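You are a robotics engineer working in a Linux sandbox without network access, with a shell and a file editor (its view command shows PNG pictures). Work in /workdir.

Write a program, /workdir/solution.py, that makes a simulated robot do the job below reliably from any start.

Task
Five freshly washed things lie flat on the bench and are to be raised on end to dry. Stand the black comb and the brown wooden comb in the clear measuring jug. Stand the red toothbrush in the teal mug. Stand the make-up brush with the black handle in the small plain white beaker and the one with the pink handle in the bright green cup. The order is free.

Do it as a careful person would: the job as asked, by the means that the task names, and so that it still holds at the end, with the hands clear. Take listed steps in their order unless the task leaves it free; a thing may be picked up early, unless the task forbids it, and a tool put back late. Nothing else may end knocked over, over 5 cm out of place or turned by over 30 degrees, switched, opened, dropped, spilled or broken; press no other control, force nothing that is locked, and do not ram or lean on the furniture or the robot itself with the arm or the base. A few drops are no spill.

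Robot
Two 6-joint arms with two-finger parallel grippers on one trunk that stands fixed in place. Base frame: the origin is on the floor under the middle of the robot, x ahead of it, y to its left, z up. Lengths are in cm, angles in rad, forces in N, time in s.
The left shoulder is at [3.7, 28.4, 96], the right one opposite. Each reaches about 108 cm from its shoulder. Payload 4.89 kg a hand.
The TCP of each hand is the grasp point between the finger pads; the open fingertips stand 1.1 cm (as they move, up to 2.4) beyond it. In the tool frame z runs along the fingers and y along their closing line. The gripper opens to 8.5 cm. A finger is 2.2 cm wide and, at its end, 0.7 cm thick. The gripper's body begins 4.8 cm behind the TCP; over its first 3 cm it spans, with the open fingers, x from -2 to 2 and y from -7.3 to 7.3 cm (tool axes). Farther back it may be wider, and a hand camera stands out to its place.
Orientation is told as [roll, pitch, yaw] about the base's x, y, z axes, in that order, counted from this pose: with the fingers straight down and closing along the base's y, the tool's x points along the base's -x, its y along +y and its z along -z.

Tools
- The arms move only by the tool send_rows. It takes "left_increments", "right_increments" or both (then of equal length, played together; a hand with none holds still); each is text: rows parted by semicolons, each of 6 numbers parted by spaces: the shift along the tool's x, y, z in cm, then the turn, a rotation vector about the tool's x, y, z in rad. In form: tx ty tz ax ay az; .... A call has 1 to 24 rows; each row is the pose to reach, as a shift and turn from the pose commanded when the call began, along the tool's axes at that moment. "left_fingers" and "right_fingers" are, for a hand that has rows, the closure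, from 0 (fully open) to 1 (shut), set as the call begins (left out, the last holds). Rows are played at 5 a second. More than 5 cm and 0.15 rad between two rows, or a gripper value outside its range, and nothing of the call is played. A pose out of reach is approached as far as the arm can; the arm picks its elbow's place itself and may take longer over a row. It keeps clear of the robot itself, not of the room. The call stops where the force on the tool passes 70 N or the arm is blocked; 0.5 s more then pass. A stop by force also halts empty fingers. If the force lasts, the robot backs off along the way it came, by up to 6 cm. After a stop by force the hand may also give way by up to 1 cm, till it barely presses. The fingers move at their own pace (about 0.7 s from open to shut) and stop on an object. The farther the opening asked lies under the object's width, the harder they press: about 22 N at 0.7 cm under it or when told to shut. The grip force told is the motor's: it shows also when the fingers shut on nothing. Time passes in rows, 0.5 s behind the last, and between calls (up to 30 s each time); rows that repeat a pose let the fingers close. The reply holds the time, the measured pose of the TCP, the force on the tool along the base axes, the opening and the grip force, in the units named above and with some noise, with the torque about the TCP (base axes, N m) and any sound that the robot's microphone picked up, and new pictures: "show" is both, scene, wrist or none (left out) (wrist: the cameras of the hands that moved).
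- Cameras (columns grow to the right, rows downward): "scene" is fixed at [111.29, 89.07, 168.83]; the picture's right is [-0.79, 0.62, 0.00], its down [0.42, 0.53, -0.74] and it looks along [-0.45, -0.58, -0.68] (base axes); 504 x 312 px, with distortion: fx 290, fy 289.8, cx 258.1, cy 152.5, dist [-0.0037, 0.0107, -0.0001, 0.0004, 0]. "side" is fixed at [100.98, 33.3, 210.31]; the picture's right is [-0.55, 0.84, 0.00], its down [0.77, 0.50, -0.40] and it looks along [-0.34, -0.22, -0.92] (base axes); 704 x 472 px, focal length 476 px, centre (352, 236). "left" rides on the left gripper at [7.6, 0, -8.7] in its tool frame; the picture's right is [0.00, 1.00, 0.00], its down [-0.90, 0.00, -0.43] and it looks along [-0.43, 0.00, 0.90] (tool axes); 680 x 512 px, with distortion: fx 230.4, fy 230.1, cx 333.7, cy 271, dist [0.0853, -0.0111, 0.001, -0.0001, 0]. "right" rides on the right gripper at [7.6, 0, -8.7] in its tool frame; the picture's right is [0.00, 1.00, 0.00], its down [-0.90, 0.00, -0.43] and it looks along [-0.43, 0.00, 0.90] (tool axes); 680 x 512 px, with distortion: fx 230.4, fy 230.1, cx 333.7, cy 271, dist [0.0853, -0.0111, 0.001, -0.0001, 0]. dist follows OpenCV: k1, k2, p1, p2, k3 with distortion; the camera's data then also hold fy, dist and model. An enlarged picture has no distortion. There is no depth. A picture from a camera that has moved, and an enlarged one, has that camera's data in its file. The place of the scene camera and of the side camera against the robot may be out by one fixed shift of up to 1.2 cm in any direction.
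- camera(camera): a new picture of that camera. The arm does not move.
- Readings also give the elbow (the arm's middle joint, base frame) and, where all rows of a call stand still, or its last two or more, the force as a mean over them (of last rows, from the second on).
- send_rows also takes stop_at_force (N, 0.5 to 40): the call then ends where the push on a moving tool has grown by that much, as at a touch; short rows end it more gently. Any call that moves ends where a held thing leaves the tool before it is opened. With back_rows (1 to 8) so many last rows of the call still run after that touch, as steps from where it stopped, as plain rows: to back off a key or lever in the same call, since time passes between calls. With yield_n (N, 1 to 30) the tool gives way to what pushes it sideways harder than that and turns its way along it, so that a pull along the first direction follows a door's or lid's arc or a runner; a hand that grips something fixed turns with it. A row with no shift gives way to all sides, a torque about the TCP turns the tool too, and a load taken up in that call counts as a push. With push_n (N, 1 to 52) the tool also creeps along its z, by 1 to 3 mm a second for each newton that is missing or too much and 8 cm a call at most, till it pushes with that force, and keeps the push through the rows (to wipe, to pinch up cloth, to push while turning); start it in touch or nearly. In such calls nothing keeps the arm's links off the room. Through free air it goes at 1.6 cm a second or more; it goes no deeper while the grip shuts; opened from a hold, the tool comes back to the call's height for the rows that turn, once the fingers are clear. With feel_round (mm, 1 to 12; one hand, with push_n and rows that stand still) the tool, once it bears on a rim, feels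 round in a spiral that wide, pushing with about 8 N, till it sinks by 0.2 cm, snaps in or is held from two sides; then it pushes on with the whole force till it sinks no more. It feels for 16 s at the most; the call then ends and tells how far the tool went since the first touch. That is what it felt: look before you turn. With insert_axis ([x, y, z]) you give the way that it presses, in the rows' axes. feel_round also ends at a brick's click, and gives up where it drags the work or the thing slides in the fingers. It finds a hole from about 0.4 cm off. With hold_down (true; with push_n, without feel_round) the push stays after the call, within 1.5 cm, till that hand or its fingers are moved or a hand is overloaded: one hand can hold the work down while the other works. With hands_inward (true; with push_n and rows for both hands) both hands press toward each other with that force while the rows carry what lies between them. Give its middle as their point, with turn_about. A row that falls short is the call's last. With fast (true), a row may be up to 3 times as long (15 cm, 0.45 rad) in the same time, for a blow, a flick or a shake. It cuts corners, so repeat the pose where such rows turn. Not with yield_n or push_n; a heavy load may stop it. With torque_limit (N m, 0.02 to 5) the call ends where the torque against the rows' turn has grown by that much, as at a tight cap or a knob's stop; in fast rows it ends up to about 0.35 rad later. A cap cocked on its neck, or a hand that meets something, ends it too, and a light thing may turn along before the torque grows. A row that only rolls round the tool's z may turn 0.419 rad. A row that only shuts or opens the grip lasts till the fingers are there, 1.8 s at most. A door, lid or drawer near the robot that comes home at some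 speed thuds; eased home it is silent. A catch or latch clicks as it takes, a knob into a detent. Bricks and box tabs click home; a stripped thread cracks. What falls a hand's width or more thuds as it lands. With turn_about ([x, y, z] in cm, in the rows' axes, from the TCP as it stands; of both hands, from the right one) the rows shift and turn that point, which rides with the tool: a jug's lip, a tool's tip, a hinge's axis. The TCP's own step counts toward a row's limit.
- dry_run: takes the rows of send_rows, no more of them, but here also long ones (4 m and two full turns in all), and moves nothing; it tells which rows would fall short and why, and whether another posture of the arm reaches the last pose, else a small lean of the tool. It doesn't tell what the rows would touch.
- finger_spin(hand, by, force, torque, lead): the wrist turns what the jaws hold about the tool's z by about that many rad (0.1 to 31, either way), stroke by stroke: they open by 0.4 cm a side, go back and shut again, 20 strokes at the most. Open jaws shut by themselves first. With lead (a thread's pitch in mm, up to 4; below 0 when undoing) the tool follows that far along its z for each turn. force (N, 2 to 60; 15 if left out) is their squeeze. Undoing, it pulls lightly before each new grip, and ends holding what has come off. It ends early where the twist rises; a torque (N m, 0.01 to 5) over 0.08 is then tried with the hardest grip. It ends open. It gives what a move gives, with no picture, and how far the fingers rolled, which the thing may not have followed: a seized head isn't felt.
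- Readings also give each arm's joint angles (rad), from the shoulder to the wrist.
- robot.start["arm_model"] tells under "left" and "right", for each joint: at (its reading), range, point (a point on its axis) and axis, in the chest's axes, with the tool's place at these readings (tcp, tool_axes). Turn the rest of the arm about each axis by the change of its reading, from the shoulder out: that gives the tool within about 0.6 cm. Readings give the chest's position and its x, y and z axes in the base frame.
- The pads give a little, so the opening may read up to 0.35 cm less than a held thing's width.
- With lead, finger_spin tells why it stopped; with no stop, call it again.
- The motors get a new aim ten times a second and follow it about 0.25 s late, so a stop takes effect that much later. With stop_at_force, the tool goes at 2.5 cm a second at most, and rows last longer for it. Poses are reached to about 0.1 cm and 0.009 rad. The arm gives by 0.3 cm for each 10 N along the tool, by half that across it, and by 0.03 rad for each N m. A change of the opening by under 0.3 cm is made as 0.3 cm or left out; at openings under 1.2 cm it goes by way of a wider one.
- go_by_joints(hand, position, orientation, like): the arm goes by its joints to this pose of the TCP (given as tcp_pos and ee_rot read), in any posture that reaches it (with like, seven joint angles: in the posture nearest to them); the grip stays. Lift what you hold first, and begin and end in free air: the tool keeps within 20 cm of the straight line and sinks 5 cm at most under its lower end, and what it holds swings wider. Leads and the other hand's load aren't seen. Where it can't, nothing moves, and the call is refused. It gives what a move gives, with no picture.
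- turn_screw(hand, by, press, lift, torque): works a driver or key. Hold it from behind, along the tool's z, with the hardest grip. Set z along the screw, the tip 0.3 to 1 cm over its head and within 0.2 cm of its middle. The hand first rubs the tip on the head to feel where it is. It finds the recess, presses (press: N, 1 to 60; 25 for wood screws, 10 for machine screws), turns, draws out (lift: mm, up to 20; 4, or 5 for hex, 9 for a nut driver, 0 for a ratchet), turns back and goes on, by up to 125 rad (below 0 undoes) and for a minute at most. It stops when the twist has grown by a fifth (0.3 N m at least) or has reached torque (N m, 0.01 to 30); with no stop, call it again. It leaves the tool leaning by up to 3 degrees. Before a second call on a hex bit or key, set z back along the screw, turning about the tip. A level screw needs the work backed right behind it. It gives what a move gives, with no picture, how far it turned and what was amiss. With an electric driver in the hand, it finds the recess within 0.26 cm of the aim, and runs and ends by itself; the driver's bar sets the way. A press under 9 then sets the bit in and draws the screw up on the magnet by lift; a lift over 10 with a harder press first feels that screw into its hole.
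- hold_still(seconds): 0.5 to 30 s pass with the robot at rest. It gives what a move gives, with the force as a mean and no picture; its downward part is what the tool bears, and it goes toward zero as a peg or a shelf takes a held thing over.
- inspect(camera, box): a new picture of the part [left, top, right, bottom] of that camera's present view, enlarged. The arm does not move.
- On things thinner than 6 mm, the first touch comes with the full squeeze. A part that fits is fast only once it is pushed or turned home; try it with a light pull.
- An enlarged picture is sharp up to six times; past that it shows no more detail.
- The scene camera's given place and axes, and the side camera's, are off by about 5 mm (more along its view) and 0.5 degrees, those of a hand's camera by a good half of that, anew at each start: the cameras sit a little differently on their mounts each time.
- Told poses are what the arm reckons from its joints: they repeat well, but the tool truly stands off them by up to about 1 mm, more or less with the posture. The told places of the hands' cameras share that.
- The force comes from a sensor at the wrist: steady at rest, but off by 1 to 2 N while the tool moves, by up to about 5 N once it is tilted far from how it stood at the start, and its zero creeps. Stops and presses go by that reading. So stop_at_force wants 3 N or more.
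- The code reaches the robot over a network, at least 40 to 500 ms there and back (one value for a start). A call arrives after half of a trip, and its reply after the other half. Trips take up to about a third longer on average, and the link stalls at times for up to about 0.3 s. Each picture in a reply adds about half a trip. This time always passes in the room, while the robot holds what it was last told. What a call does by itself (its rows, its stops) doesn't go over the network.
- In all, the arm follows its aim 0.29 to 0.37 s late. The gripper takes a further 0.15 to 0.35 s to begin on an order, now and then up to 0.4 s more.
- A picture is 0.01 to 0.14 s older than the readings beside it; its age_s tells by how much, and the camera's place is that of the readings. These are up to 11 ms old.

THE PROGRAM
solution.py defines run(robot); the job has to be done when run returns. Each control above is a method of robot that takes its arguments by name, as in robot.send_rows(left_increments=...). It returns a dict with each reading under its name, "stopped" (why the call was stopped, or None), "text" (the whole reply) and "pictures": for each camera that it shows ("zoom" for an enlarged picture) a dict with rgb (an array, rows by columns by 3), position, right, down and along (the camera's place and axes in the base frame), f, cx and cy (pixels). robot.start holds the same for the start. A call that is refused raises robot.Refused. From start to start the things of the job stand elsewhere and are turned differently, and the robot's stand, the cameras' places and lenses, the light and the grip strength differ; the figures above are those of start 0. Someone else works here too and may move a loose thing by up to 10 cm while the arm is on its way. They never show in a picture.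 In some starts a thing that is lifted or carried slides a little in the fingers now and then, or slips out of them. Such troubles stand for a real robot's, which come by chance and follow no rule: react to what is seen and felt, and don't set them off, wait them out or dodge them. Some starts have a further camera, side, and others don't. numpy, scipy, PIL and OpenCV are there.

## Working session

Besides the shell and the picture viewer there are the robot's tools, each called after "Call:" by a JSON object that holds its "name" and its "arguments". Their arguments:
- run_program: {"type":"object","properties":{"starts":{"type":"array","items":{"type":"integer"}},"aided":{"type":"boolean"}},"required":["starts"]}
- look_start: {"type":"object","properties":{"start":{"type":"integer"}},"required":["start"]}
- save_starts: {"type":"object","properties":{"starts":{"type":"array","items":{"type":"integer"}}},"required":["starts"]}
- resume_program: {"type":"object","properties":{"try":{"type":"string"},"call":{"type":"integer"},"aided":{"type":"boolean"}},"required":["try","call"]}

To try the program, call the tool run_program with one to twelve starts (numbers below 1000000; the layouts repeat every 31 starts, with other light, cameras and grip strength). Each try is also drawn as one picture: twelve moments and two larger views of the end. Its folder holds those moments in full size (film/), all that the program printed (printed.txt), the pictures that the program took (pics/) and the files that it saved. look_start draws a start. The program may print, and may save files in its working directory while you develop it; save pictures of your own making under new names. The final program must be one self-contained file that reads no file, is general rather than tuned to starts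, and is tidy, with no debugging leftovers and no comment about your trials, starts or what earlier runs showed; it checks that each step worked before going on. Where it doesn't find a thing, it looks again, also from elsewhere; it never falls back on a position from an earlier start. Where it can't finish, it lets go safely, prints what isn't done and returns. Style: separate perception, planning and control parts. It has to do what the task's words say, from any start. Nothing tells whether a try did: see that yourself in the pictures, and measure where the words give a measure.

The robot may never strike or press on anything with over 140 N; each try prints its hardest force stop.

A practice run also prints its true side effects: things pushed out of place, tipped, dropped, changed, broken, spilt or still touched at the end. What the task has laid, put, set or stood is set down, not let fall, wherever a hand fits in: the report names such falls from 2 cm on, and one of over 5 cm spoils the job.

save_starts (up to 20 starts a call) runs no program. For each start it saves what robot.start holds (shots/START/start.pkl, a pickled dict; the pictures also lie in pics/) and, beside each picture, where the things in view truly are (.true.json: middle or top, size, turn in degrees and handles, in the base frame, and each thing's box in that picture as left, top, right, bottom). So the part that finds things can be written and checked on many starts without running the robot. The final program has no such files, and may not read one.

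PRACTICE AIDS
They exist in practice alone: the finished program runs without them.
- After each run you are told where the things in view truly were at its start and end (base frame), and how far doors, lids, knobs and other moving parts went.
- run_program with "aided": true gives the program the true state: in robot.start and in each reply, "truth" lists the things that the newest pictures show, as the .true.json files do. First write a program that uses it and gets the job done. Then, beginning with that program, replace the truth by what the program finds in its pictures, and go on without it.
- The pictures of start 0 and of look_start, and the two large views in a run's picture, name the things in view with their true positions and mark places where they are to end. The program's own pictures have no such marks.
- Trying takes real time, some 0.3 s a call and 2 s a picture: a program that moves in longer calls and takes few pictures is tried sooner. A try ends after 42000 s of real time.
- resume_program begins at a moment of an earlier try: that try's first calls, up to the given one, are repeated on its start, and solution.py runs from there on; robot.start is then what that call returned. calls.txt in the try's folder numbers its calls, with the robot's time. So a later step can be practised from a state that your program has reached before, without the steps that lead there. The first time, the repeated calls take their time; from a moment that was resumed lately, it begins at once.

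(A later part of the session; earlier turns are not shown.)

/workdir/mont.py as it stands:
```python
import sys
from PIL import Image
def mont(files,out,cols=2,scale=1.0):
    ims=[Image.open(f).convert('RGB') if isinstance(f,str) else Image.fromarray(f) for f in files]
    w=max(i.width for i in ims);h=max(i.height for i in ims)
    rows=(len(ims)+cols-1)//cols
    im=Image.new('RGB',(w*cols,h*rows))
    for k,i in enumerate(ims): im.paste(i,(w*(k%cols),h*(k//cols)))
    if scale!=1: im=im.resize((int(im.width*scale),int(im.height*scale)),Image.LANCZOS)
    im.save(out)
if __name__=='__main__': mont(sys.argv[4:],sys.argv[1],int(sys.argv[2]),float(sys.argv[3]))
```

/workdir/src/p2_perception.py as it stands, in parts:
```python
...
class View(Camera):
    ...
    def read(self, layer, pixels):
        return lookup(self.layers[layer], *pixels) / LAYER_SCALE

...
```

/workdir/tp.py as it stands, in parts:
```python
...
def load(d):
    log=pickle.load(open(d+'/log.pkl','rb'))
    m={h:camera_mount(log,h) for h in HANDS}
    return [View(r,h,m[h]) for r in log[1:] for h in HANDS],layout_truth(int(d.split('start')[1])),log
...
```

Call:
{"name": "run_program", "arguments": {"starts": [85,88,89,90,91,92,62,63], "aided": true}}

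```text
start 85: the program ran to its end; ended at 478 s after 170 calls; force stops 0; side effects: none; picture: runs/016_start85/film.png
truly, at the start (base frame, cm): toothbrush middle [71.5, -62.9, 86.7], turned 103.0 degrees; tooth mug top [63.6, -42.6, 86.5], turned 80.0 degrees; comb middle [74.4, 40.3, 86.2], turned 68.0 degrees; bench jug top [64.3, 9.6, 86.4], turned -51.0 degrees; comb middle [68.7, 25.5, 86.2], turned 13.0 degrees; make-up brush middle [86.3, -16.0, 87.0], turned -86.0 degrees; rinse beaker top [61.9, -8.2, 86.5], turned -108.0 degrees; make-up brush middle [91.2, -16.0, 87.0], turned -95.0 degrees; soda cup top [74.4, -17.4, 86.5], turned -141.0 degrees; bench jug middle [65.2, 8.5, 93.2], turned -51.0 degrees; tooth mug middle [63.6, -42.6, 91.0], turned 80.0 degrees; weighing cup middle [74.4, -17.4, 89.8], turned -141.0 degrees; rinsing beaker middle [61.9, -8.2, 90.0], turned -108.0 degrees; ultraviolet steriliser box start button middle [87.8, 15.9, 91.2], slid to -0.0 (shut 0.0, open 0.3); ultraviolet steriliser box lid middle [89.9, 29.0, 91.7], turned to -0.0 degrees (shut 0.0, open 100.0); ultraviolet steriliser box middle [90.0, 26.6, 88.5], turned -90.0 degrees
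truly, at the end (base frame, cm): toothbrush middle [65.2, -43.0, 94.8], turned -10.0 degrees; tooth mug top [63.5, -42.6, 86.5], turned 80.0 degrees; comb middle [68.4, 10.9, 95.8], turned -163.0 degrees; bench jug top [64.3, 9.6, 86.4], turned -51.0 degrees; comb middle [62.9, 14.3, 98.2], turned -74.0 degrees; make-up brush middle [63.7, -7.6, 93.9], turned 12.0 degrees; rinse beaker top [61.9, -8.2, 86.5], turned -108.0 degrees; make-up brush middle [76.1, -16.9, 92.7], turned 12.0 degrees; soda cup top [74.4, -17.4, 86.5], turned -141.0 degrees; tooth mug middle [63.5, -42.6, 91.0], turned 80.0 degrees
truly, parts that move: ultraviolet steriliser box start button slides from 0 (shut) to 3 (open) mm: -0 at the start, -0 to -0 on the way, -0 at the end; ultraviolet steriliser box lid turns from 0 (shut) to 100 (open) degrees: -0 at the start, -0 to -0 on the way, -0 at the end; brush washer pad turns from 0 (shut) to 360 (open) degrees: 0 at the start, 0 to 0 on the way, 0 at the end; electric toothbrush power button slides from 0 (shut) to 3 (open) mm: -0 at the start, -0 to -0 on the way, -0 at the end; brush washer switch slides from 0 (shut) to 18 (open) mm: 0 at the start, 0 to 0 on the way, 0 at the end; nail lamp timer button slides from 0 (shut) to 3 (open) mm: -0 at the start, -0 to -0 on the way, -0 at the end; wax warmer dial turns from 0 (shut) to 180 (open) degrees: 0 at the start, 0 to 0 on the way, 0 at the end; straightener arm turns from 0 (shut) to 9 (open) degrees: 9 at the start, 9 to 9 on the way, 9 at the end
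survey 86.25 [0.67, 0.75, 0.65, 0.59] [('black m', 0.73, 0), ('pink ma', 0.84, 0), ('red too', 0.87, 0), ('black c', 0.74, 0), ('brown c', 0.86, 0)]
  touch -0.26 85.99
black m h0.58 0.3 v0.69 0.1 v0.70 0.2 st 0.66
pink ma h0.81 0.2 v0.76 0.1 v0.75 0.1 st 0.57
red too h0.81 0.4 v0.77 0.2 v0.76 0.1 st 0.65
black c h0.00 0.0 v0.47 0.2 v0.45 0.2 st 0.58
  watcher 11.7
brown c h0.00 0.0 v0.25 0.0 v0.24 0.0 st 0.38
survey 85.99 [0.65, 0.61, 0.52, 0.5] [('black m', 0.58, 1), ('pink ma', 0.69, 1), ('red too', 0.76, 1), ('black c', 0.62, 1), ('brown c', 0.76, 1)]
All five things are seen standing in their vessels.

start 88: the program ran to its end; ended at 540 s after 185 calls; force stops 0; side effects: none; picture: runs/016_start88/film.png
truly, at the start (base frame, cm): toothbrush middle [71.3, -51.2, 86.7], turned 163.0 degrees; tooth mug top [83.9, -15.0, 86.5], turned 169.0 degrees; comb middle [78.0, 42.2, 86.2], turned 62.0 degrees; bench jug top [81.7, 16.2, 86.4], turned -96.0 degrees; comb middle [65.5, 38.7, 86.2], turned -80.0 degrees; make-up brush middle [91.3, -11.0, 87.0], turned -86.0 degrees; rinse beaker top [79.0, -1.8, 86.5], turned -17.0 degrees; make-up brush middle [96.2, -11.0, 87.0], turned -95.0 degrees; soda cup top [80.0, -27.9, 86.5], turned 82.0 degrees; weighing cup middle [80.0, -27.9, 89.8], turned 82.0 degrees; bench jug middle [81.5, 14.7, 93.2], turned -96.0 degrees; tooth mug middle [83.9, -15.0, 91.0], turned 169.0 degrees; rinsing beaker middle [79.0, -1.8, 90.0], turned -17.0 degrees
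truly, at the end (base frame, cm): toothbrush middle [84.5, -12.8, 95.5], turned 80.0 degrees; tooth mug top [83.9, -15.0, 86.5], turned 169.0 degrees; comb middle [85.9, 15.2, 95.8], turned 166.0 degrees; bench jug top [81.7, 16.2, 86.4], turned -96.0 degrees; comb middle [81.6, 11.5, 98.2], turned 91.0 degrees; make-up brush middle [80.7, -0.7, 93.9], turned 31.0 degrees; rinse beaker top [79.1, -1.7, 86.5], turned -17.0 degrees; make-up brush middle [82.6, -27.3, 93.9], turned 13.0 degrees; soda cup top [80.0, -27.9, 86.5], turned 83.0 degrees
truly, parts that move: ultraviolet steriliser box start button slides from 0 (shut) to 3 (open) mm: -0 at the start, -0 to -0 on the way, -0 at the end; brush washer pad turns from 0 (shut) to 360 (open) degrees: 0 at the start, 0 to 0 on the way, 0 at the end; brush washer switch slides from 0 (shut) to 18 (open) mm: 0 at the start, 0 to 0 on the way, 0 at the end; electric toothbrush power button slides from 0 (shut) to 3 (open) mm: -0 at the start, -0 to -0 on the way, -0 at the end; ultraviolet steriliser box lid turns from 0 (shut) to 100 (open) degrees: -0 at the start, -0 to -0 on the way, -0 at the end; wax warmer dial turns from 0 (shut) to 180 (open) degrees: 0 at the start, 0 to 0 on the way, 0 at the end; bench third top drawer slides from 0 (shut) to 400 (open) mm: 0 at the start, 0 to 0 on the way, 0 at the end
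survey 86.0 [0.67, 0.65, 0.61, 0.48] [('black m', 0.69, 0), ('pink ma', 0.79, 0), ('red too', 0.74, 0), ('black c', 0.78, 0), ('brown c', 0.92, 0)]
  plan black make-up brush right [1.5  0.26 0.1  0.  ] False 5
  sight 0.51 0.2
  touch -0.02 85.98
black m h0.71 0.6 v0.70 0.0 v0.61 0.0 st 0.61
pink ma h0.85 0.6 v0.75 0.1 v0.73 0.1 st 0.70
red too h0.00 0.0 v0.65 0.1 v0.60 0.1 st 0.52
black c h0.67 0.1 v0.37 0.1 v0.32 0.1 st 0.45
brown c h0.92 0.0 v0.41 0.2 v0.44 0.2 st 0.76
survey 85.98 [0.58, 0.56, 0.53, 0.4] [('black m', 0.59, 1), ('pink ma', 0.58, 1), ('red too', 0.51, 1), ('black c', 0.47, 1), ('brown c', 0.58, 1)]
All five things are seen standing in their vessels.

start 89: the program ran to its end; ended at 875 s after 316 calls; force stops 0; side effects: none; picture: runs/016_start89/film.png
truly, at the start (base frame, cm): toothbrush middle [64.3, -59.7, 86.7], turned 95.0 degrees; tooth mug top [67.5, -26.4, 86.5], turned 74.0 degrees; comb middle [76.0, 42.5, 86.2], turned 126.0 degrees; bench jug top [69.9, 13.5, 86.4], turned 93.0 degrees; comb middle [64.0, 38.0, 86.2], turned -90.0 degrees; make-up brush middle [86.3, -11.0, 87.0], turned -86.0 degrees; rinse beaker top [64.1, -3.7, 86.5], turned 126.0 degrees; make-up brush middle [91.2, -11.0, 87.0], turned -95.0 degrees; soda cup top [77.0, -6.7, 86.5], turned 100.0 degrees; tooth mug middle [67.5, -26.4, 91.0], turned 74.0 degrees; bench jug middle [69.8, 14.9, 93.2], turned 93.0 degrees; rinsing beaker middle [64.1, -3.7, 90.0], turned 126.0 degrees; heated roller middle [90.0, -34.9, 89.0], turned -90.0 degrees; weighing cup middle [77.0, -6.7, 89.8], turned 100.0 degrees; heated roller middle [90.0, -24.5, 89.0], turned -90.0 degrees; heated roller middle [91.2, -29.7, 89.0], turned -90.0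 degrees
truly, at the end (base frame, cm): toothbrush middle [69.2, -26.5, 94.8], turned -2.0 degrees; tooth mug top [67.5, -26.4, 86.5], turned 74.0 degrees; comb middle [74.0, 14.7, 95.8], turned -165.0 degrees; bench jug top [69.9, 13.5, 86.4], turned 93.0 degrees; comb middle [69.8, 8.2, 98.2], turned 90.0 degrees; make-up brush middle [65.5, -3.2, 93.5], turned 17.0 degrees; rinse beaker top [64.1, -3.7, 86.5], turned 127.0 degrees; make-up brush middle [76.5, -5.0, 92.6], turned 97.0 degrees; soda cup top [77.0, -6.7, 86.5], turned 100.0 degrees
truly, parts that move: ultraviolet steriliser box start button slides from 0 (shut) to 3 (open) mm: -0 at the start, -0 to -0 on the way, -0 at the end; brush washer pad turns from 0 (shut) to 360 (open) degrees: 0 at the start, 0 to 0 on the way, 0 at the end; brush washer switch slides from 0 (shut) to 18 (open) mm: 0 at the start, 0 to 0 on the way, 0 at the end; ultraviolet steriliser box lid turns from 0 (shut) to 100 (open) degrees: -0 at the start, -0 to -0 on the way, -0 at the end; wax warmer dial turns from 0 (shut) to 180 (open) degrees: 0 at the start, 0 to 0 on the way, 0 at the end; straightener arm turns from 0 (shut) to 9 (open) degrees: 9 at the start, 9 to 9 on the way, 9 at the end; electric toothbrush power button slides from 0 (shut) to 3 (open) mm: -0 at the start, -0 to -0 on the way, -0 at the end; nail lamp tray slides from 0 (shut) to 100 (open) mm: 0 at the start, 0 to 0 on the way, 0 at the end
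survey 86.25 [0.63, 0.65, 0.71, 0.52] [('black m', 0.7, 0), ('pink ma', 0.77, 0), ('red too', 0.87, 0), ('black c', 0.75, 0), ('brown c', 0.9, 0)]
  touch -0.21 86.04
black m h0.73 0.3 v0.68 0.1 v0.67 0.2 st 0.75
pink ma h0.87 0.1 v0.67 0.1 v0.62 0.1 st 0.61
red too h0.76 0.3 v0.81 0.1 v0.80 0.1 st 0.66
  plan black comb left [7.5  0.26 0.   0.  ] False 2
  sight 0.93 6.5
  plan black comb left [12.  0.  0.  0.] False 2
black c
Setback: it slipped out of the fingers. Looking at the bench again.
survey 86.03 [0.58, 0.58, 0.56, 0.53] [('black m', 0.62, 1), ('pink ma', 0.57, 1), ('red too', 0.74, 1), ('black c', 0.78, 0), ('brown c', 0.87, 0)]
black c
Setback: the hand did not get round it. Looking at the bench again.
survey 86.03 [0.58, 0.58, 0.55, 0.53] [('black m', 0.63, 1), ('pink ma', 0.56, 1), ('red too', 0.71, 1), ('black c', 0.78, 0), ('brown c', 0.87, 0)]
brown c
Setback: it slipped out of the fingers. Looking at the bench again.
survey 86.03 [0.59, 0.58, 0.55, 0.51] [('black m', 0.64, 1), ('pink ma', 0.56, 1), ('red too', 0.73, 1), ('black c', 0.78, 0), ('brown c', 0.88, 0)]
brown c
Setback: it slipped out of the fingers. Looking at the bench again.
survey 86.03 [0.59, 0.58, 0.55, 0.52] [('black m', 0.62, 1), ('pink ma', 0.57, 1), ('red too', 0.72, 1), ('black c', 0.78, 0), ('brown c', 0.88, 0)]
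  plan black comb left [12.  0.  0.  0.] False 2
black c h0.69 0.1 v0.42 0.0 v0.40 0.1 st 0.69
brown c h0.81 1.8 h0.87 0.1 v0.36 0.1 v0.37 0.2 st 0.49
survey 86.0 [0.6, 0.56, 0.52, 0.45] [('black m', 0.53, 1), ('pink ma', 0.57, 1), ('red too', 0.73, 1), ('black c', 0.44, 1), ('brown c', 0.51, 1)]
All five things are seen standing in their vessels.

start 90: the program ran to its end; ended at 583 s after 202 calls; force stops 0; side effects: none; picture: runs/016_start90/film.png
truly, at the start (base frame, cm): toothbrush middle [71.6, -55.2, 86.7], turned -88.0 degrees; tooth mug top [73.2, -28.6, 86.5], turned -163.0 degrees; comb middle [74.3, 35.5, 86.2], turned -54.0 degrees; bench jug top [76.3, 14.2, 86.4], turned -88.0 degrees; comb middle [71.2, 58.8, 86.2], turned 81.0 degrees; make-up brush middle [91.3, -11.0, 87.0], turned -86.0 degrees; rinse beaker top [69.2, -6.1, 86.5], turned 102.0 degrees; make-up brush middle [96.2, -11.0, 87.0], turned -95.0 degrees; soda cup top [82.1, -5.1, 86.5], turned 72.0 degrees; bench jug middle [76.3, 12.7, 93.2], turned -88.0 degrees; rinsing beaker middle [69.2, -6.1, 90.0], turned 102.0 degrees; tooth mug middle [73.2, -28.6, 91.0], turned -163.0 degrees; weighing cup middle [82.1, -5.1, 89.8], turned 72.0 degrees; ultraviolet steriliser box start button middle [92.8, 20.9, 91.2], slid to -0.0 (shut 0.0, open 0.3)
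truly, at the end (base frame, cm): toothbrush middle [75.5, -28.0, 95.5], turned 16.0 degrees; tooth mug top [73.2, -28.6, 86.5], turned -163.0 degrees; comb middle [80.5, 13.1, 95.8], turned 166.0 degrees; bench jug top [76.3, 14.2, 86.4], turned -88.0 degrees; comb middle [76.2, 9.5, 98.2], turned 90.0 degrees; make-up brush middle [70.8, -5.1, 93.9], turned 27.0 degrees; rinse beaker top [69.2, -6.1, 86.5], turned 102.0 degrees; make-up brush middle [82.0, -2.4, 93.9], turned 88.0 degrees; soda cup top [82.1, -5.1, 86.5], turned 72.0 degrees
truly, parts that move: ultraviolet steriliser box start button slides from 0 (shut) to 3 (open) mm: -0 at the start, -0 to -0 on the way, -0 at the end; brush washer pad turns from 0 (shut) to 360 (open) degrees: 0 at the start, 0 to 0 on the way, 0 at the end; brush washer switch slides from 0 (shut) to 18 (open) mm: 0 at the start, 0 to 0 on the way, 0 at the end; electric toothbrush power button slides from 0 (shut) to 3 (open) mm: -0 at the start, -0 to -0 on the way, -0 at the end; ultraviolet steriliser box lid turns from 0 (shut) to 100 (open) degrees: -0 at the start, -0 to -0 on the way, -0 at the end; wax warmer dial turns from 0 (shut) to 180 (open) degrees: 0 at the start, 0 to 0 on the way, 0 at the end; straightener arm turns from 0 (shut) to 9 (open) degrees: 9 at the start, 9 to 9 on the way, 9 at the end
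survey 86.0 [0.62, 0.68, 0.61, 0.44] [('black m', 0.69, 0), ('pink ma', 0.78, 0), ('red too', 0.86, 0), ('black c', 0.82, 0), ('brown c', 0.93, 0)]
  touch 0.01 86.01
black m h0.73 0.8 v0.69 0.1 v0.66 0.1 st 0.64
pink ma h0.70 0.3 v0.77 0.1 v0.75 0.0 st 0.56
red too h0.83 0.9 v0.77 0.1 v0.76 0.2 st 0.48
black c
Setback: it slipped out of the fingers. Looking at the bench again.
survey 86.01 [0.56, 0.58, 0.53, 0.45] [('black m', 0.54, 1), ('pink ma', 0.57, 1), ('red too', 0.69, 1), ('black c', 0.82, 0), ('brown c', 0.94, 0)]
  sight 0.97 9.5
black c h0.73 0.1 v0.31 0.1 v0.30 0.1 st 0.61
brown c h0.88 0.2 v0.36 0.1 v0.32 0.2 st 0.75
survey 85.99 [0.55, 0.55, 0.53, 0.36] [('black m', 0.52, 1), ('pink ma', 0.54, 1), ('red too', 0.7, 1), ('black c', 0.54, 1), ('brown c', 0.72, 1)]
All five things are seen standing in their vessels.

start 91: the program ran to its end; ended at 543 s after 190 calls; force stops 0; side effects: none; picture: runs/016_start91/film.png
truly, at the start (base frame, cm): toothbrush middle [70.7, -28.4, 86.7], turned -10.0 degrees; comb middle [71.3, 55.5, 86.2], turned -136.0 degrees; bench jug top [69.0, 10.0, 86.4], turned 90.0 degrees; comb middle [57.4, 10.0, 86.2], turned 94.0 degrees; make-up brush middle [81.3, -16.0, 87.0], turned -86.0 degrees; rinse beaker top [74.7, -12.7, 86.5], turned -99.0 degrees; make-up brush middle [86.2, -16.0, 87.0], turned -95.0 degrees; soda cup top [59.0, -9.1, 86.5], turned 130.0 degrees; bench jug middle [69.0, 11.5, 93.2], turned 90.0 degrees; tooth mug middle [56.6, -43.5, 91.0], turned 136.0 degrees; weighing cup middle [59.0, -9.1, 89.8], turned 130.0 degrees; ultraviolet steriliser box start button middle [82.8, 15.9, 91.2], slid to -0.0 (shut 0.0, open 0.3); rinsing beaker middle [74.7, -12.7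, 90.0], turned -99.0 degrees; ultraviolet steriliser box lid middle [84.9, 29.0, 91.7], turned to -0.0 degrees (shut 0.0, open 100.0); ultraviolet steriliser box middle [85.0, 26.6, 88.5], turned -90.0 degrees; heated roller middle [85.0, -29.5, 89.0], turned -90.0 degrees
truly, at the end (base frame, cm): toothbrush middle [58.8, -44.1, 95.5], turned -15.0 degrees; tooth mug top [56.6, -43.5, 86.5], turned 136.0 degrees; comb middle [73.4, 11.0, 95.8], turned -163.0 degrees; bench jug top [69.0, 10.0, 86.4], turned 90.0 degrees; comb middle [69.1, 7.4, 96.3], turned 97.0 degrees; make-up brush middle [76.4, -11.7, 93.9], turned 29.0 degrees; rinse beaker top [74.8, -12.6, 86.5], turned -99.0 degrees; make-up brush middle [61.9, -8.5, 93.9], turned 13.0 degrees; soda cup top [59.2, -9.1, 86.5], turned 131.0 degrees; tooth mug middle [56.6, -43.5, 91.0], turned 136.0 degrees
truly, parts that move: ultraviolet steriliser box start button slides from 0 (shut) to 3 (open) mm: -0 at the start, -0 to -0 on the way, -0 at the end; ultraviolet steriliser box lid turns from 0 (shut) to 100 (open) degrees: -0 at the start, -0 to -0 on the way, -0 at the end; brush washer pad turns from 0 (shut) to 360 (open) degrees: 0 at the start, 0 to 0 on the way, 0 at the end; brush washer switch slides from 0 (shut) to 18 (open) mm: 0 at the start, 0 to 0 on the way, 0 at the end; nail lamp timer button slides from 0 (shut) to 3 (open) mm: -0 at the start, -0 to -0 on the way, -0 at the end; wax warmer dial turns from 0 (shut) to 180 (open) degrees: 0 at the start, 0 to 0 on the way, 0 at the end; roller heater lid turns from 0 (shut) to 100 (open) degrees: -0 at the start, -0 to -0 on the way, -0 at the end; roller heater switch slides from 0 (shut) to 18 (open) mm: 0 at the start, 0 to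 0 on the way, 0 at the end
survey 86.5 [0.64, 0.63, 0.62, 0.52] [('black m', 0.73, 0), ('pink ma', 0.81, 0), ('red too', 0.71, 0), ('black c', 0.8, 0), ('brown c', 0.9, 0)]
  touch -0.49 86.01
black m h0.70 0.8 v0.71 0.1 v0.65 0.1 st 0.62
pink ma h0.84 0.4 v0.67 0.1 v0.70 0.2 st 0.61
  sight 0.67 5.4
  sight 0.98 2.5
red too h0.87 0.3 v0.76 0.1 v0.77 0.0 st 0.48
black c h0.63 0.8 v0.31 0.2 v0.27 0.2 st 0.54
brown c
Setback: the bright green cup has been moved. Looking at the bench again.
survey 86.01 [0.68, 0.68, 0.48, 0.49] [('black m', 0.47, 1), ('pink ma', 0.44, 1), ('red too', 0.57, 1), ('black c', 0.41, 1), ('brown c', 0.89, 0)]
  watcher 11.7
brown c h0.00 0.0 v0.38 0.3 v0.35 0.3 st 0.54
survey 86.01 [0.68, 0.68, 0.48, 0.46] [('black m', 0.47, 1), ('pink ma', 0.45, 1), ('red too', 0.57, 1), ('black c', 0.31, 1), ('brown c', 0.78, 1)]
All five things are seen standing in their vessels.

start 92: the program ran to its end; ended at 467 s after 170 calls; force stops 0; side effects: none; picture: runs/016_start92/film.png
truly, at the start (base frame, cm): toothbrush middle [65.6, -62.1, 86.7], turned 142.0 degrees; tooth mug top [65.8, -42.4, 86.5], turned -128.0 degrees; comb middle [77.9, 52.5, 86.2], turned -70.0 degrees; bench jug top [64.8, 7.4, 86.4], turned 26.0 degrees; comb middle [64.7, 36.3, 86.2], turned 71.0 degrees; make-up brush middle [86.3, -16.0, 87.0], turned -86.0 degrees; rinse beaker top [63.0, -14.7, 86.5], turned 27.0 degrees; make-up brush middle [91.2, -16.0, 87.0], turned -95.0 degrees; soda cup top [74.2, -18.8, 86.5], turned 92.0 degrees; bench jug middle [66.1, 8.0, 93.2], turned 26.0 degrees; tooth mug middle [65.8, -42.4, 91.0], turned -128.0 degrees; rinsing beaker middle [63.0, -14.7, 90.0], turned 27.0 degrees; weighing cup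 middle [74.2, -18.8, 89.8], turned 92.0 degrees; ultraviolet steriliser box start button middle [87.8, 15.9, 91.2], slid to -0.0 (shut 0.0, open 0.3); heated roller middle [90.0, -29.5, 89.0], turned -90.0 degrees; heated roller middle [90.0, -39.9, 89.0], turned -90.0 degrees
truly, at the end (base frame, cm): toothbrush middle [66.3, -40.2, 95.4], turned 77.0 degrees; tooth mug top [65.8, -42.4, 86.5], turned -128.0 degrees; comb middle [67.7, 4.3, 95.8], turned 135.0 degrees; bench jug top [64.8, 7.4, 86.4], turned 26.0 degrees; comb middle [62.3, 3.2, 98.2], turned 60.0 degrees; make-up brush middle [64.3, -14.5, 93.3], turned 11.0 degrees; rinse beaker top [63.0, -14.7, 86.5], turned 27.0 degrees; make-up brush middle [73.9, -17.1, 92.7], turned 102.0 degrees; soda cup top [74.2, -18.8, 86.5], turned 92.0 degrees; tooth mug middle [65.8, -42.4, 91.0], turned -128.0 degrees
truly, parts that move: ultraviolet steriliser box start button slides from 0 (shut) to 3 (open) mm: -0 at the start, -0 to -0 on the way, -0 at the end; brush washer pad turns from 0 (shut) to 360 (open) degrees: 0 at the start, 0 to 0 on the way, 0 at the end; ultraviolet steriliser box lid turns from 0 (shut) to 100 (open) degrees: -0 at the start, -0 to -0 on the way, -0 at the end; brush washer switch slides from 0 (shut) to 18 (open) mm: 0 at the start, 0 to 0 on the way, 0 at the end; nail lamp timer button slides from 0 (shut) to 3 (open) mm: -0 at the start, -0 to -0 on the way, -0 at the end; wax warmer dial turns from 0 (shut) to 180 (open) degrees: 0 at the start, 0 to 0 on the way, 0 at the end; bench third top drawer slides from 0 (shut) to 400 (open) mm: 0 at the start, 0 to 0 on the way, 0 at the end; electric toothbrush power button slides from 0 (shut) to 3 (open) mm: -0 at the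 start, -0 to -0 on the way, -0 at the end
survey 85.75 [0.64, 0.77, 0.62, 0.52] [('black m', 0.72, 0), ('pink ma', 0.79, 0), ('red too', 0.77, 0), ('black c', 0.77, 0), ('brown c', 0.89, 0)]
  touch 0.24 85.99
black m h0.71 0.3 v0.77 0.1 v0.77 0.3 st 0.68
pink ma h0.89 0.1 v0.66 0.2 v0.66 0.1 st 0.54
red too h0.57 0.5 v0.54 0.3 v0.51 0.3 st 0.60
black c h0.79 1.3 h0.79 0.0 v0.34 0.2 v0.32 0.1 st 0.64
brown c h0.83 1.5 h0.84 0.1 v0.25 0.3 v0.26 0.1 st 0.48
survey 85.99 [0.66, 0.72, 0.59, 0.48] [('black m', 0.68, 1), ('pink ma', 0.6, 1), ('red too', 0.58, 1), ('black c', 0.7, 1), ('brown c', 0.72, 1)]
All five things are seen standing in their vessels.

start 62: the program ran to its end; ended at 560 s after 189 calls; force stops 0; side effects: none; picture: runs/016_start62/film.png
truly, at the start (base frame, cm): toothbrush middle [69.8, -64.9, 86.7], turned 176.0 degrees; tooth mug top [69.7, -36.4, 86.5], turned -16.0 degrees; comb middle [72.5, 65.1, 86.2], turned 72.0 degrees; bench jug top [73.7, 22.8, 86.4], turned -173.0 degrees; comb middle [67.7, 38.8, 86.2], turned -176.0 degrees; make-up brush middle [86.3, -6.0, 87.0], turned -86.0 degrees; rinse beaker top [63.6, 5.0, 86.5], turned 62.0 degrees; make-up brush middle [91.2, -6.0, 87.0], turned -95.0 degrees; soda cup top [65.4, -22.1, 86.5], turned 88.0 degrees; weighing cup middle [65.4, -22.1, 89.8], turned 88.0 degrees; bench jug middle [72.3, 22.6, 93.2], turned -173.0 degrees; tooth mug middle [69.7, -36.4, 91.0], turned -16.0 degrees; ultraviolet steriliser box start button middle [87.8, 25.9, 91.2], slid to -0.0 (shut 0.0, open 0.3); ultraviolet steriliser box lid middle [89.9, 39.0, 91.7], turned to -0.0 degrees (shut 0.0, open 100.0); rinsing beaker middle [63.6, 5.0, 90.0], turned 62.0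 degrees; ultraviolet steriliser box middle [90.0, 36.6, 88.5], turned -90.0 degrees
truly, at the end (base frame, cm): toothbrush middle [72.1, -36.5, 95.5], turned 1.0 degrees; tooth mug top [69.7, -36.4, 86.5], turned -16.0 degrees; comb middle [74.0, 18.4, 95.8], turned 89.0 degrees; bench jug top [73.7, 22.8, 86.4], turned -173.0 degrees; comb middle [75.8, 26.9, 98.1], turned -120.0 degrees; make-up brush middle [65.0, 6.2, 93.9], turned 39.0 degrees; rinse beaker top [63.6, 5.0, 86.5], turned 62.0 degrees; make-up brush middle [68.3, -22.3, 93.9], turned -3.0 degrees; soda cup top [65.5, -22.1, 86.5], turned 88.0 degrees; tooth mug middle [69.7, -36.4, 91.0], turned -16.0 degrees
truly, parts that move: ultraviolet steriliser box start button slides from 0 (shut) to 3 (open) mm: -0 at the start, -0 to -0 on the way, -0 at the end; ultraviolet steriliser box lid turns from 0 (shut) to 100 (open) degrees: -0 at the start, -0 to -0 on the way, -0 at the end; electric toothbrush power button slides from 0 (shut) to 3 (open) mm: -0 at the start, -0 to -0 on the way, -0 at the end; brush washer pad turns from 0 (shut) to 360 (open) degrees: 0 at the start, 0 to 0 on the way, 0 at the end; brush washer switch slides from 0 (shut) to 18 (open) mm: 0 at the start, 0 to 0 on the way, 0 at the end; wax warmer dial turns from 0 (shut) to 180 (open) degrees: 0 at the start, 0 to 0 on the way, 0 at the end; straightener arm turns from 0 (shut) to 9 (open) degrees: 9 at the start, 9 to 9 on the way, 9 at the end; nail lamp tray slides from 0 (shut) to 100 (open) mm: 0 at the start, 0 to 0 on the way, 0 at the end
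survey 86.0 [0.68, 0.7, 0.63, 0.45] [('black m', 0.71, 0), ('pink ma', 0.8, 0), ('red too', 0.84, 0), ('black c', 0.85, 0), ('brown c', 0.85, 0)]
  touch -0.03 85.97
black m h0.74 0.6 v0.66 0.3 v0.66 0.3 st 0.67
pink ma h0.74 0.5 v0.80 0.1 v0.83 0.2 st 0.64
red too h0.67 0.8 v0.79 0.1 v0.78 0.2 st 0.53
black c h0.00 0.0 v0.29 0.3 v0.29 0.6 st 0.61
  crowded way right 5.1 2.0
  vessel moved [-0.2  0.1  0. ] 0.24751424086811766
  crowded way right 8018.5 2.0
  crowded way right 434795.7 2.0
  crowded way right 2674.8 2.0
  crowded way right 3790.8 2.0
  crowded way right 5.1 2.0
  crowded way right 16.0 2.0
  vessel moved [-0.1  0.1  0. ] 0.23793895356575437
brown c h0.82 0.3 v0.23 0.5 v0.00 0.0 h0.71 0.2 v0.21 0.4 v0.26 15.5 h0.78 0.4 v0.27 0.1 v0.23 0.2 st 0.52
survey 85.97 [0.61, 0.63, 0.57, 0.38] [('black m', 0.44, 1), ('pink ma', 0.49, 1), ('red too', 0.69, 1), ('black c', 0.52, 1), ('brown c', 0.66, 1)]
All five things are seen standing in their vessels.

start 63: the program ran to its end; ended at 479 s after 166 calls; force stops 0; side effects: none; picture: runs/016_start63/film.png
truly, at the start (base frame, cm): toothbrush middle [83.5, -50.8, 86.7], turned 64.0 degrees; tooth mug top [85.1, -31.5, 86.5], turned -30.0 degrees; comb middle [83.9, 49.8, 86.2], turned -92.0 degrees; bench jug top [71.7, 16.0, 86.4], turned 163.0 degrees; comb middle [69.0, 41.0, 86.2], turned -60.0 degrees; make-up brush middle [91.3, -11.0, 87.0], turned -86.0 degrees; rinse beaker top [78.6, -4.4, 86.5], turned -144.0 degrees; make-up brush middle [96.2, -11.0, 87.0], turned -95.0 degrees; soda cup top [71.2, -29.2, 86.5], turned -101.0 degrees; bench jug middle [70.3, 16.4, 93.2], turned 163.0 degrees; weighing cup middle [71.2, -29.2, 89.8], turned -101.0 degrees;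 rinsing beaker middle [78.6, -4.4, 90.0], turned -144.0 degrees; ultraviolet steriliser box start button middle [92.8, 20.9, 91.2], slid to -0.0 (shut 0.0, open 0.3); tooth mug middle [85.1, -31.5, 91.0], turned -30.0 degrees
truly, at the end (base frame, cm): toothbrush middle [85.6, -29.9, 94.8], turned 71.0 degrees; tooth mug top [85.1, -31.5, 86.5], turned -30.0 degrees; comb middle [70.8, 11.8, 95.8], turned 76.0 degrees; bench jug top [71.7, 16.0, 86.4], turned 163.0 degrees; comb middle [74.1, 20.3, 98.3], turned -122.0 degrees; make-up brush middle [80.3, -3.6, 93.9], turned 33.0 degrees; rinse beaker top [78.6, -4.4, 86.5], turned -144.0 degrees; make-up brush middle [73.9, -29.4, 93.9], turned -8.0 degrees; soda cup top [71.2, -29.2, 86.5], turned -101.0 degrees
truly, parts that move: ultraviolet steriliser box start button slides from 0 (shut) to 3 (open) mm: -0 at the start, -0 to -0 on the way, -0 at the end; brush washer pad turns from 0 (shut) to 360 (open) degrees: 0 at the start, 0 to 0 on the way, 0 at the end; brush washer switch slides from 0 (shut) to 18 (open) mm: 0 at the start, 0 to 0 on the way, 0 at the end; electric toothbrush power button slides from 0 (shut) to 3 (open) mm: -0 at the start, -0 to -0 on the way, -0 at the end; ultraviolet steriliser box lid turns from 0 (shut) to 100 (open) degrees: -0 at the start, -0 to -0 on the way, -0 at the end; wax warmer dial turns from 0 (shut) to 180 (open) degrees: 0 at the start, 0 to 0 on the way, 0 at the end; nail lamp tray slides from 0 (shut) to 100 (open) mm: 0 at the start, 0 to 0 on the way, 0 at the end; bench left top drawer slides from 0 (shut) to 400 (open) mm: 0 at the start, 0 to 0 on the way, 0 at the end
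survey 86.0 [0.61, 0.68, 0.62, 0.51] [('black m', 0.7, 0), ('pink ma', 0.76, 0), ('red too', 0.82, 0), ('black c', 0.8, 0), ('brown c', 0.89, 0)]
  touch -0.1 85.9
black m h0.72 0.4 v0.65 0.1 v0.62 0.2 st 0.67
pink ma h0.80 0.3 v0.80 0.1 v0.80 0.2 st 0.67
red too h0.83 0.5 v0.71 0.2 v0.67 0.3 st 0.57
  touch 0.15 86.05
black c h0.00 0.0 v0.36 0.2 v0.29 0.1 st 0.53
brown c h0.62 0.9 v0.22 0.1 v0.23 0.0 st 0.47
survey 85.9 [0.51, 0.62, 0.51, 0.43] [('black m', 0.63, 1), ('pink ma', 0.5, 1), ('red too', 0.66, 1), ('black c', 0.51, 1), ('brown c', 0.42, 1)]
All five things are seen standing in their vessels.
```

```bash
cd /workdir && cat t22.py; cat > t41.py <<'EOF'
exec(open('/workdir/lg.py').read())
log=pickle.load(open(sys.argv[1]+'/log2.pkl','rb')); lo,hi=int(sys.argv[2]),int(sys.argv[3])
for i,r in enumerate(log):
    if lo<=i<=hi:
        c=r['call'][1]; h=sys.argv[4]
        print(i,round(r['time'],1),np.round(r[h+'_tcp_pos'],2),np.round(r[h+'_ee_rot'],2),'w',r[h+'_grip_width'],'F',np.round(r[h+'_ft_force'],1),c,r['stopped'],[t for t,_ in r.get('notes',[])], [l[:200] for l in r['text'].split('\n') if 'short' in l or 'sound' in l])
EOF
python3 - <<'EOF'
exec(open('/workdir/lg.py').read())
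log=pickle.load(open('runs/016_start89/log2.pkl','rb'))
print([(i,t) for i,r in enumerate(log) for t,n in r.get('notes',[]) if t!='look'])
EOF
```

```text
exec(open('/workdir/lg.py').read())
# calls of one hand in a range: pose, pad height, width, force, truth of a kind
log=pickle.load(open(sys.argv[1]+'/log2.pkl','rb')); h=sys.argv[2]; k=[k for k in THINGS if k.name.startswith(sys.argv[3])][0]
for i in range(int(sys.argv[4]),int(sys.argv[5])):
    r=log[i]; T=tool_pose(r,h); x=true_thing(r,k,T[:3,3]); w=r[h+'_grip_width']
    print(i,round(r['time']),np.round(T[:3,3],1),np.round(r[h+'_ee_rot'],2),'pad %.2f'%lowest_pad(T,min(w,8.5)),'w',w,'F',r[h+'_ft_force'],(r['stopped'] or '')[:30] or '',{a:b for a,b in r['call'][1].items() if a!='show'} or '',(x['centre'],x['yaw'],x['tilt']) if x and r['pictures'] else '',[t for t,n in r.get('notes',[])] or '')
[(2, 'sweep'), (4, 'sweep'), (6, 'sweep'), (8, 'sweep'), (10, 'sweep'), (115, 'slip'), (121, 'sweep'), (123, 'sweep'), (125, 'sweep'), (127, 'sweep'), (129, 'sweep'), (160, 'sweep'), (162, 'sweep'), (164, 'sweep'), (166, 'sweep'), (168, 'sweep'), (183, 'slip'), (188, 'sweep'), (190, 'sweep'), (192, 'sweep'), (194, 'sweep'), (196, 'sweep'), (211, 'slip'), (217, 'sweep'), (219, 'sweep'), (221, 'sweep'), (223, 'sweep'), (225, 'sweep'), (307, 'sweep'), (309, 'sweep'), (311, 'sweep'), (313, 'sweep'), (315, 'sweep')]
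```

```bash
cd /workdir && python3 t22.py runs/016_start89 left "black c" 104 158 | cut -c1-220; python3 t22.py runs/016_start89 left "brown c" 176 186 | cut -c1-220;  python3 t22.py runs/016_start89 left "brown c" 204 213 | cut -c1-220
```

```text
104 282 [78.2 46.8 97.4] [ 0.    0.   -0.96] pad 95.24 w 4.49 F [-0.3, 0.0, -0.7]    
105 283 [78.2 46.8 97.4] [ 0.    0.   -0.96] pad 95.23 w 4.49 F [-0.3, -0.1, -0.6]   ([76.5, 49.1, 86.2], 125.0, 0) ['look']
106 286 [78.  46.8 92.5] [ 0.    0.   -0.96] pad 90.29 w 4.49 F [-0.1, 0.1, 0.0]    
107 289 [78.  46.9 89.4] [ 0.   -0.   -0.96] pad 87.16 w 4.49 F [-0.1, 0.1, 0.6]  {'stop_at_force': 7.0}  
108 290 [78.  46.9 89.4] [ 0.   -0.   -0.96] pad 87.17 w 4.49 F [-0.1, 0.2, 0.0]   ([76.5, 49.1, 86.2], 125.0, 0) ['look']
109 292 [77.9 46.8 89. ] [ 0.    0.   -0.96] pad 86.78 w 4.49 F [0.5, 0.1, 0.1]    
110 296 [78.  46.9 88.2] [ 0.    0.   -0.96] pad 85.98 w 4.49 F [0.1, -0.5, 1.2] stopped in row 14 (left hand): {'stop_at_force': 4.0}  
111 298 [78.  46.9 88.3] [ 0.    0.   -0.96] pad 86.09 w 4.49 F [-0.3, -0.1, 0.1]    
112 300 [78.  46.8 88.4] [-0.    0.   -0.96] pad 86.01 w 2.81 F [-0.1, 0.4, 1.9]  {'left_fingers': 1.0}  
113 302 [78.  46.8 89.8] [-0.01  0.   -0.96] pad 87.41 w 2.81 F [-0.1, -0.4, -0.6]  {'stop_at_force': 7.0}  
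114 306 [77.9 46.9 92.8] [-0.   -0.   -0.96] pad 90.42 w 2.81 F [-0.2, -0.1, -0.3]    
115 309 [ 78.   46.9 105.7] [ 0.   -0.   -0.92] pad 103.29 w 0.0 F [0.1, 0.0, -0.5] stopped in row 8 (left hand):    ['slip']
116 311 [ 78.   46.9 105.7] [ 0.   -0.   -0.92] pad 103.31 w 0.0 F [-0.1, -0.1, -0.4]  {'right_fingers': 0.0}  
117 313 [ 78.   46.9 112. ] [ 0.   -0.   -0.92] pad 109.55 w 0.0 F [0.1, -0.1, -0.1]    
118 316 [ 55.  58. 122.] [ 0. -0. -0.] pad 119.52 w 0.0 F [0.4, -0.2, -0.1]    
119 319 [ 55.  58. 122.] [ 0. -0. -0.] pad 120.84 w 8.51 F [0.6, 0.0, 0.0]  {'left_fingers': 0.0}  
120 323 [ 68.1  10.  120. ] [0. 0. 0.] pad 118.86 w 8.51 F [-1.0, -0.1, -0.3]    
121 324 [ 68.1  10.  120. ] [0. 0. 0.] pad 118.84 w 8.51 F [-0.7, 0.0, -0.2]   ([76.2, 49.0, 86.2], 124.0, 0) ['sweep']
122 327 [ 68.1  36.  120. ] [-0.  0. -0.] pad 118.86 w 8.51 F [-0.2, -0.6, -0.1]    
123 328 [ 68.1  36.  120. ] [-0.  0. -0.] pad 118.86 w 8.51 F [-0.1, -0.7, -0.3]   ([76.2, 49.0, 86.2], 124.0, 0) ['sweep']
124 331 [ 67.9  62.  120. ] [ 0. -0.  0.] pad 118.89 w 8.51 F [-0.5, -0.3, -0.9]    
125 332 [ 67.9  62.  120. ] [ 0. -0.  0.] pad 118.89 w 8.51 F [-0.3, -0.3, 0.0]   ([76.2, 49.0, 86.2], 124.0, 0) ['sweep']
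126 337 [ 88.9  52.  116. ] [ 0.35  0.   -1.57] pad 113.26 w 8.51 F [-0.8, -0.4, 0.3]    
127 338 [ 88.9  52.  116. ] [ 0.35  0.   -1.57] pad 113.25 w 8.51 F [-1.1, -0.7, 0.5]   ([76.2, 49.0, 86.2], 124.0, 0) ['sweep']
128 341 [ 86.9  15.  116.2] [ 0.4  -0.   -1.57] pad 113.21 w 8.51 F [-0.9, -1.1, 0.8]    
129 342 [ 86.9  14.9 116.2] [ 0.4  -0.   -1.57] pad 113.21 w 8.51 F [-1.0, -1.0, 0.5]   ([76.2, 49.0, 86.2], 124.0, 0) ['sweep']
130 347 [ 55.   58.  121.8] [ 0.   -0.01  0.  ] pad 120.69 w 8.51 F [0.1, 0.1, -0.2]    
131 358 [ 55.   58.  121.8] [ 0.   -0.01  0.  ] pad 119.60 w 4.53 F [-0.1, 0.0, -0.3]  {'left_fingers': np.float64(0.47058823529411764)}  
132 363 [82.5 39.6 96.5] [-0.    0.48 -0.97] pad 94.07 w 4.53 F [-0.7, 1.0, -0.5]    
133 364 [82.5 39.6 96.6] [-0.    0.48 -0.97] pad 94.09 w 4.53 F [-0.7, 1.1, -0.5]   ([76.2, 49.0, 86.2], 124.0, 0) ['look']
134 367 [81.2 41.6 92.1] [ 0.    0.5  -0.98] pad 89.69 w 4.53 F [-0.6, 0.9, -0.5]    
135 369 [80.5 42.5 90.7] [ 0.01  0.49 -0.98] pad 88.25 w 4.53 F [-1.1, 1.1, 1.3] stopped in row 7 (left hand):  {'stop_at_force': 7.0}  
136 372 [81.2 41.5 92.9] [ 0.    0.48 -0.98] pad 90.43 w 4.53 F [-0.5, 0.5, -0.9]    
137 374 [82.7 38.9 98.7] [ 0.01  0.49 -0.97] pad 96.24 w 4.53 F [-0.6, 0.6, -0.2]    
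138 376 [82.5 39.7 96.6] [ 0.    0.49 -0.98] pad 94.13 w 4.53 F [-0.6, 1.2, 0.0]    
139 377 [82.5 39.7 96.6] [ 0.    0.49 -0.98] pad 94.14 w 4.53 F [-0.6, 1.3, -0.1]   ([76.2, 49.0, 86.2], 124.0, 0) ['look']
140 380 [81.2 41.6 92.2] [ 0.    0.49 -0.98] pad 89.74 w 4.53 F [-0.7, 1.2, -0.4]    
141 382 [80.6 42.5 90.8] [ 0.    0.48 -0.98] pad 88.36 w 4.53 F [-2.1, 1.6, 0.5] stopped in row 7 (left hand):  {'stop_at_force': 7.0}  
142 384 [81.2 41.4 93. ] [-0.    0.49 -0.98] pad 90.52 w 4.53 F [-0.6, 0.9, -0.7]    
143 386 [82.9 39.1 98.8] [-0.    0.48 -0.98] pad 96.33 w 4.53 F [-0.7, 1.0, -0.3]    
144 389 [82.5 39.6 96.6] [-0.    0.48 -0.98] pad 94.14 w 4.53 F [-0.4, 0.9, -0.5]    
145 390 [82.5 39.6 96.6] [-0.    0.48 -0.98] pad 94.16 w 4.53 F [-0.8, 0.8, -0.2]   ([76.2, 49.0, 86.2], 124.0, 0) ['look']
146 393 [81.1 41.6 92.2] [ 0.    0.49 -0.97] pad 89.74 w 4.53 F [-0.9, 1.1, -0.2]    
147 395 [80.5 42.6 90.7] [ 0.01  0.49 -0.96] pad 88.25 w 4.55 F [-0.7, 1.7, 1.6] stopped in row 8 (left hand):  {'stop_at_force': 7.0}  
148 398 [81.2 41.6 92.9] [ 0.01  0.49 -0.96] pad 90.40 w 4.53 F [-0.9, 0.8, -0.6]    
149 399 [82.8 39.1 98.6] [ 0.    0.49 -0.96] pad 96.16 w 4.53 F [-0.9, 0.6, -0.9]    
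150 402 [82.4 39.7 96.6] [-0.    0.49 -0.97] pad 94.19 w 4.53 F [-0.8, 0.9, -0.4]    
151 403 [82.4 39.7 96.6] [-0.    0.49 -0.97] pad 94.19 w 4.53 F [-0.7, 1.3, -0.6]   ([76.2, 49.0, 86.2], 124.0, 0) ['look']
152 406 [81.3 41.6 92.2] [-0.    0.49 -0.98] pad 89.77 w 4.53 F [-0.4, 0.6, -0.2]    
153 408 [80.6 42.6 90.7] [ 0.01  0.49 -0.97] pad 88.22 w 4.53 F [-1.5, 1.8, 0.9] stopped in row 7 (left hand):  {'stop_at_force': 7.0}  
154 410 [81.2 41.5 92.8] [ 0.    0.49 -0.97] pad 90.36 w 4.53 F [-0.7, 0.9, -1.2]    
155 412 [82.9 39.  98.7] [ 0.01  0.49 -0.97] pad 96.18 w 4.53 F [-0.9, 1.1, -1.2]    
156 415 [ 79.9  38.9 112. ] [ 0.01  0.49 -0.97] pad 109.56 w 4.53 F [-0.3, 0.4, -0.4]    
157 418 [ 55.   58.1 122. ] [ 0. -0. -0.] pad 119.78 w 4.53 F [-0.1, -0.1, -0.9]    
176 473 [64.1 46.4 89.2] [0.   0.49 1.57] pad 86.70 w 4.53 F [0.0, 0.0, -0.5]    
177 476 [64.1 46.4 88.4] [0.   0.49 1.58] pad 85.98 w 4.53 F [0.3, -0.5, -0.1] stopped in row 14 (left hand): {'stop_at_force': 4.0}  
178 478 [64.1 46.4 88.5] [0.   0.49 1.58] pad 86.08 w 4.53 F [0.1, -0.5, -0.6]    
179 480 [64.1 46.4 88.6] [0.   0.49 1.58] pad 86.00 w 2.81 F [0.4, -0.8, 2.1]  {'left_fingers': 1.0}  
180 482 [64.1 46.4 90.1] [0.   0.49 1.58] pad 87.43 w 2.81 F [-0.3, -0.5, -0.5]  {'stop_at_force': 7.0}  
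181 484 [64.1 46.4 93. ] [0.   0.49 1.58] pad 90.39 w 2.81 F [0.1, -0.4, -1.0]    
182 489 [64.1 46.4 93. ] [0.   0.49 1.58] pad 90.39 w 2.81 F [0.1, -0.4, -0.9]    
183 493 [ 64.   45.5 123.8] [-0.04  0.48  1.52] pad 121.16 w 0.0 F [0.2, -0.2, -0.7] stopped in row 16 (left hand):   ['slip']
184 498 [ 55.  58. 122.] [-0. -0.  0.] pad 119.59 w 0.0 F [-0.2, -0.1, -0.5]    
185 500 [ 55.  58. 122.] [-0. -0.  0.] pad 120.90 w 8.49 F [-0.2, 0.0, -0.5]  {'left_fingers': 0.0}  
204 557 [64.1 46.2 89.2] [0.   0.49 1.61] pad 86.76 w 4.49 F [0.0, -0.2, -0.6]    
205 561 [64.  46.3 88.4] [0.   0.49 1.61] pad 85.98 w 4.49 F [-0.2, -0.6, 0.6] stopped in row 14 (left hand): {'stop_at_force': 4.0}  
206 562 [64.  46.3 88.5] [0.   0.49 1.61] pad 86.07 w 4.49 F [0.0, -0.9, -0.9]    
207 565 [64.  46.3 88.6] [-0.    0.49  1.61] pad 85.99 w 2.81 F [0.2, -0.3, -0.3]  {'left_fingers': 1.0}  
208 567 [64.  46.3 90. ] [-0.    0.49  1.61] pad 87.42 w 2.81 F [-0.3, -0.1, -0.7]  {'stop_at_force': 7.0}  
209 569 [64.  46.3 93.1] [-0.    0.49  1.61] pad 90.44 w 2.81 F [-0.2, -0.2, -0.6]    
210 574 [64.  46.3 93.1] [-0.    0.49  1.61] pad 90.44 w 2.81 F [-0.1, -0.9, -0.8]    
211 576 [ 64.1  46.4 103.4] [-0.    0.49  1.61] pad 100.75 w 0.0 F [0.6, -0.5, -0.9] stopped in row 6 (left hand):    ['slip']
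212 578 [ 64.   46.4 112. ] [0.   0.49 1.61] pad 109.32 w 0.0 F [0.4, -0.7, -0.8]    
```

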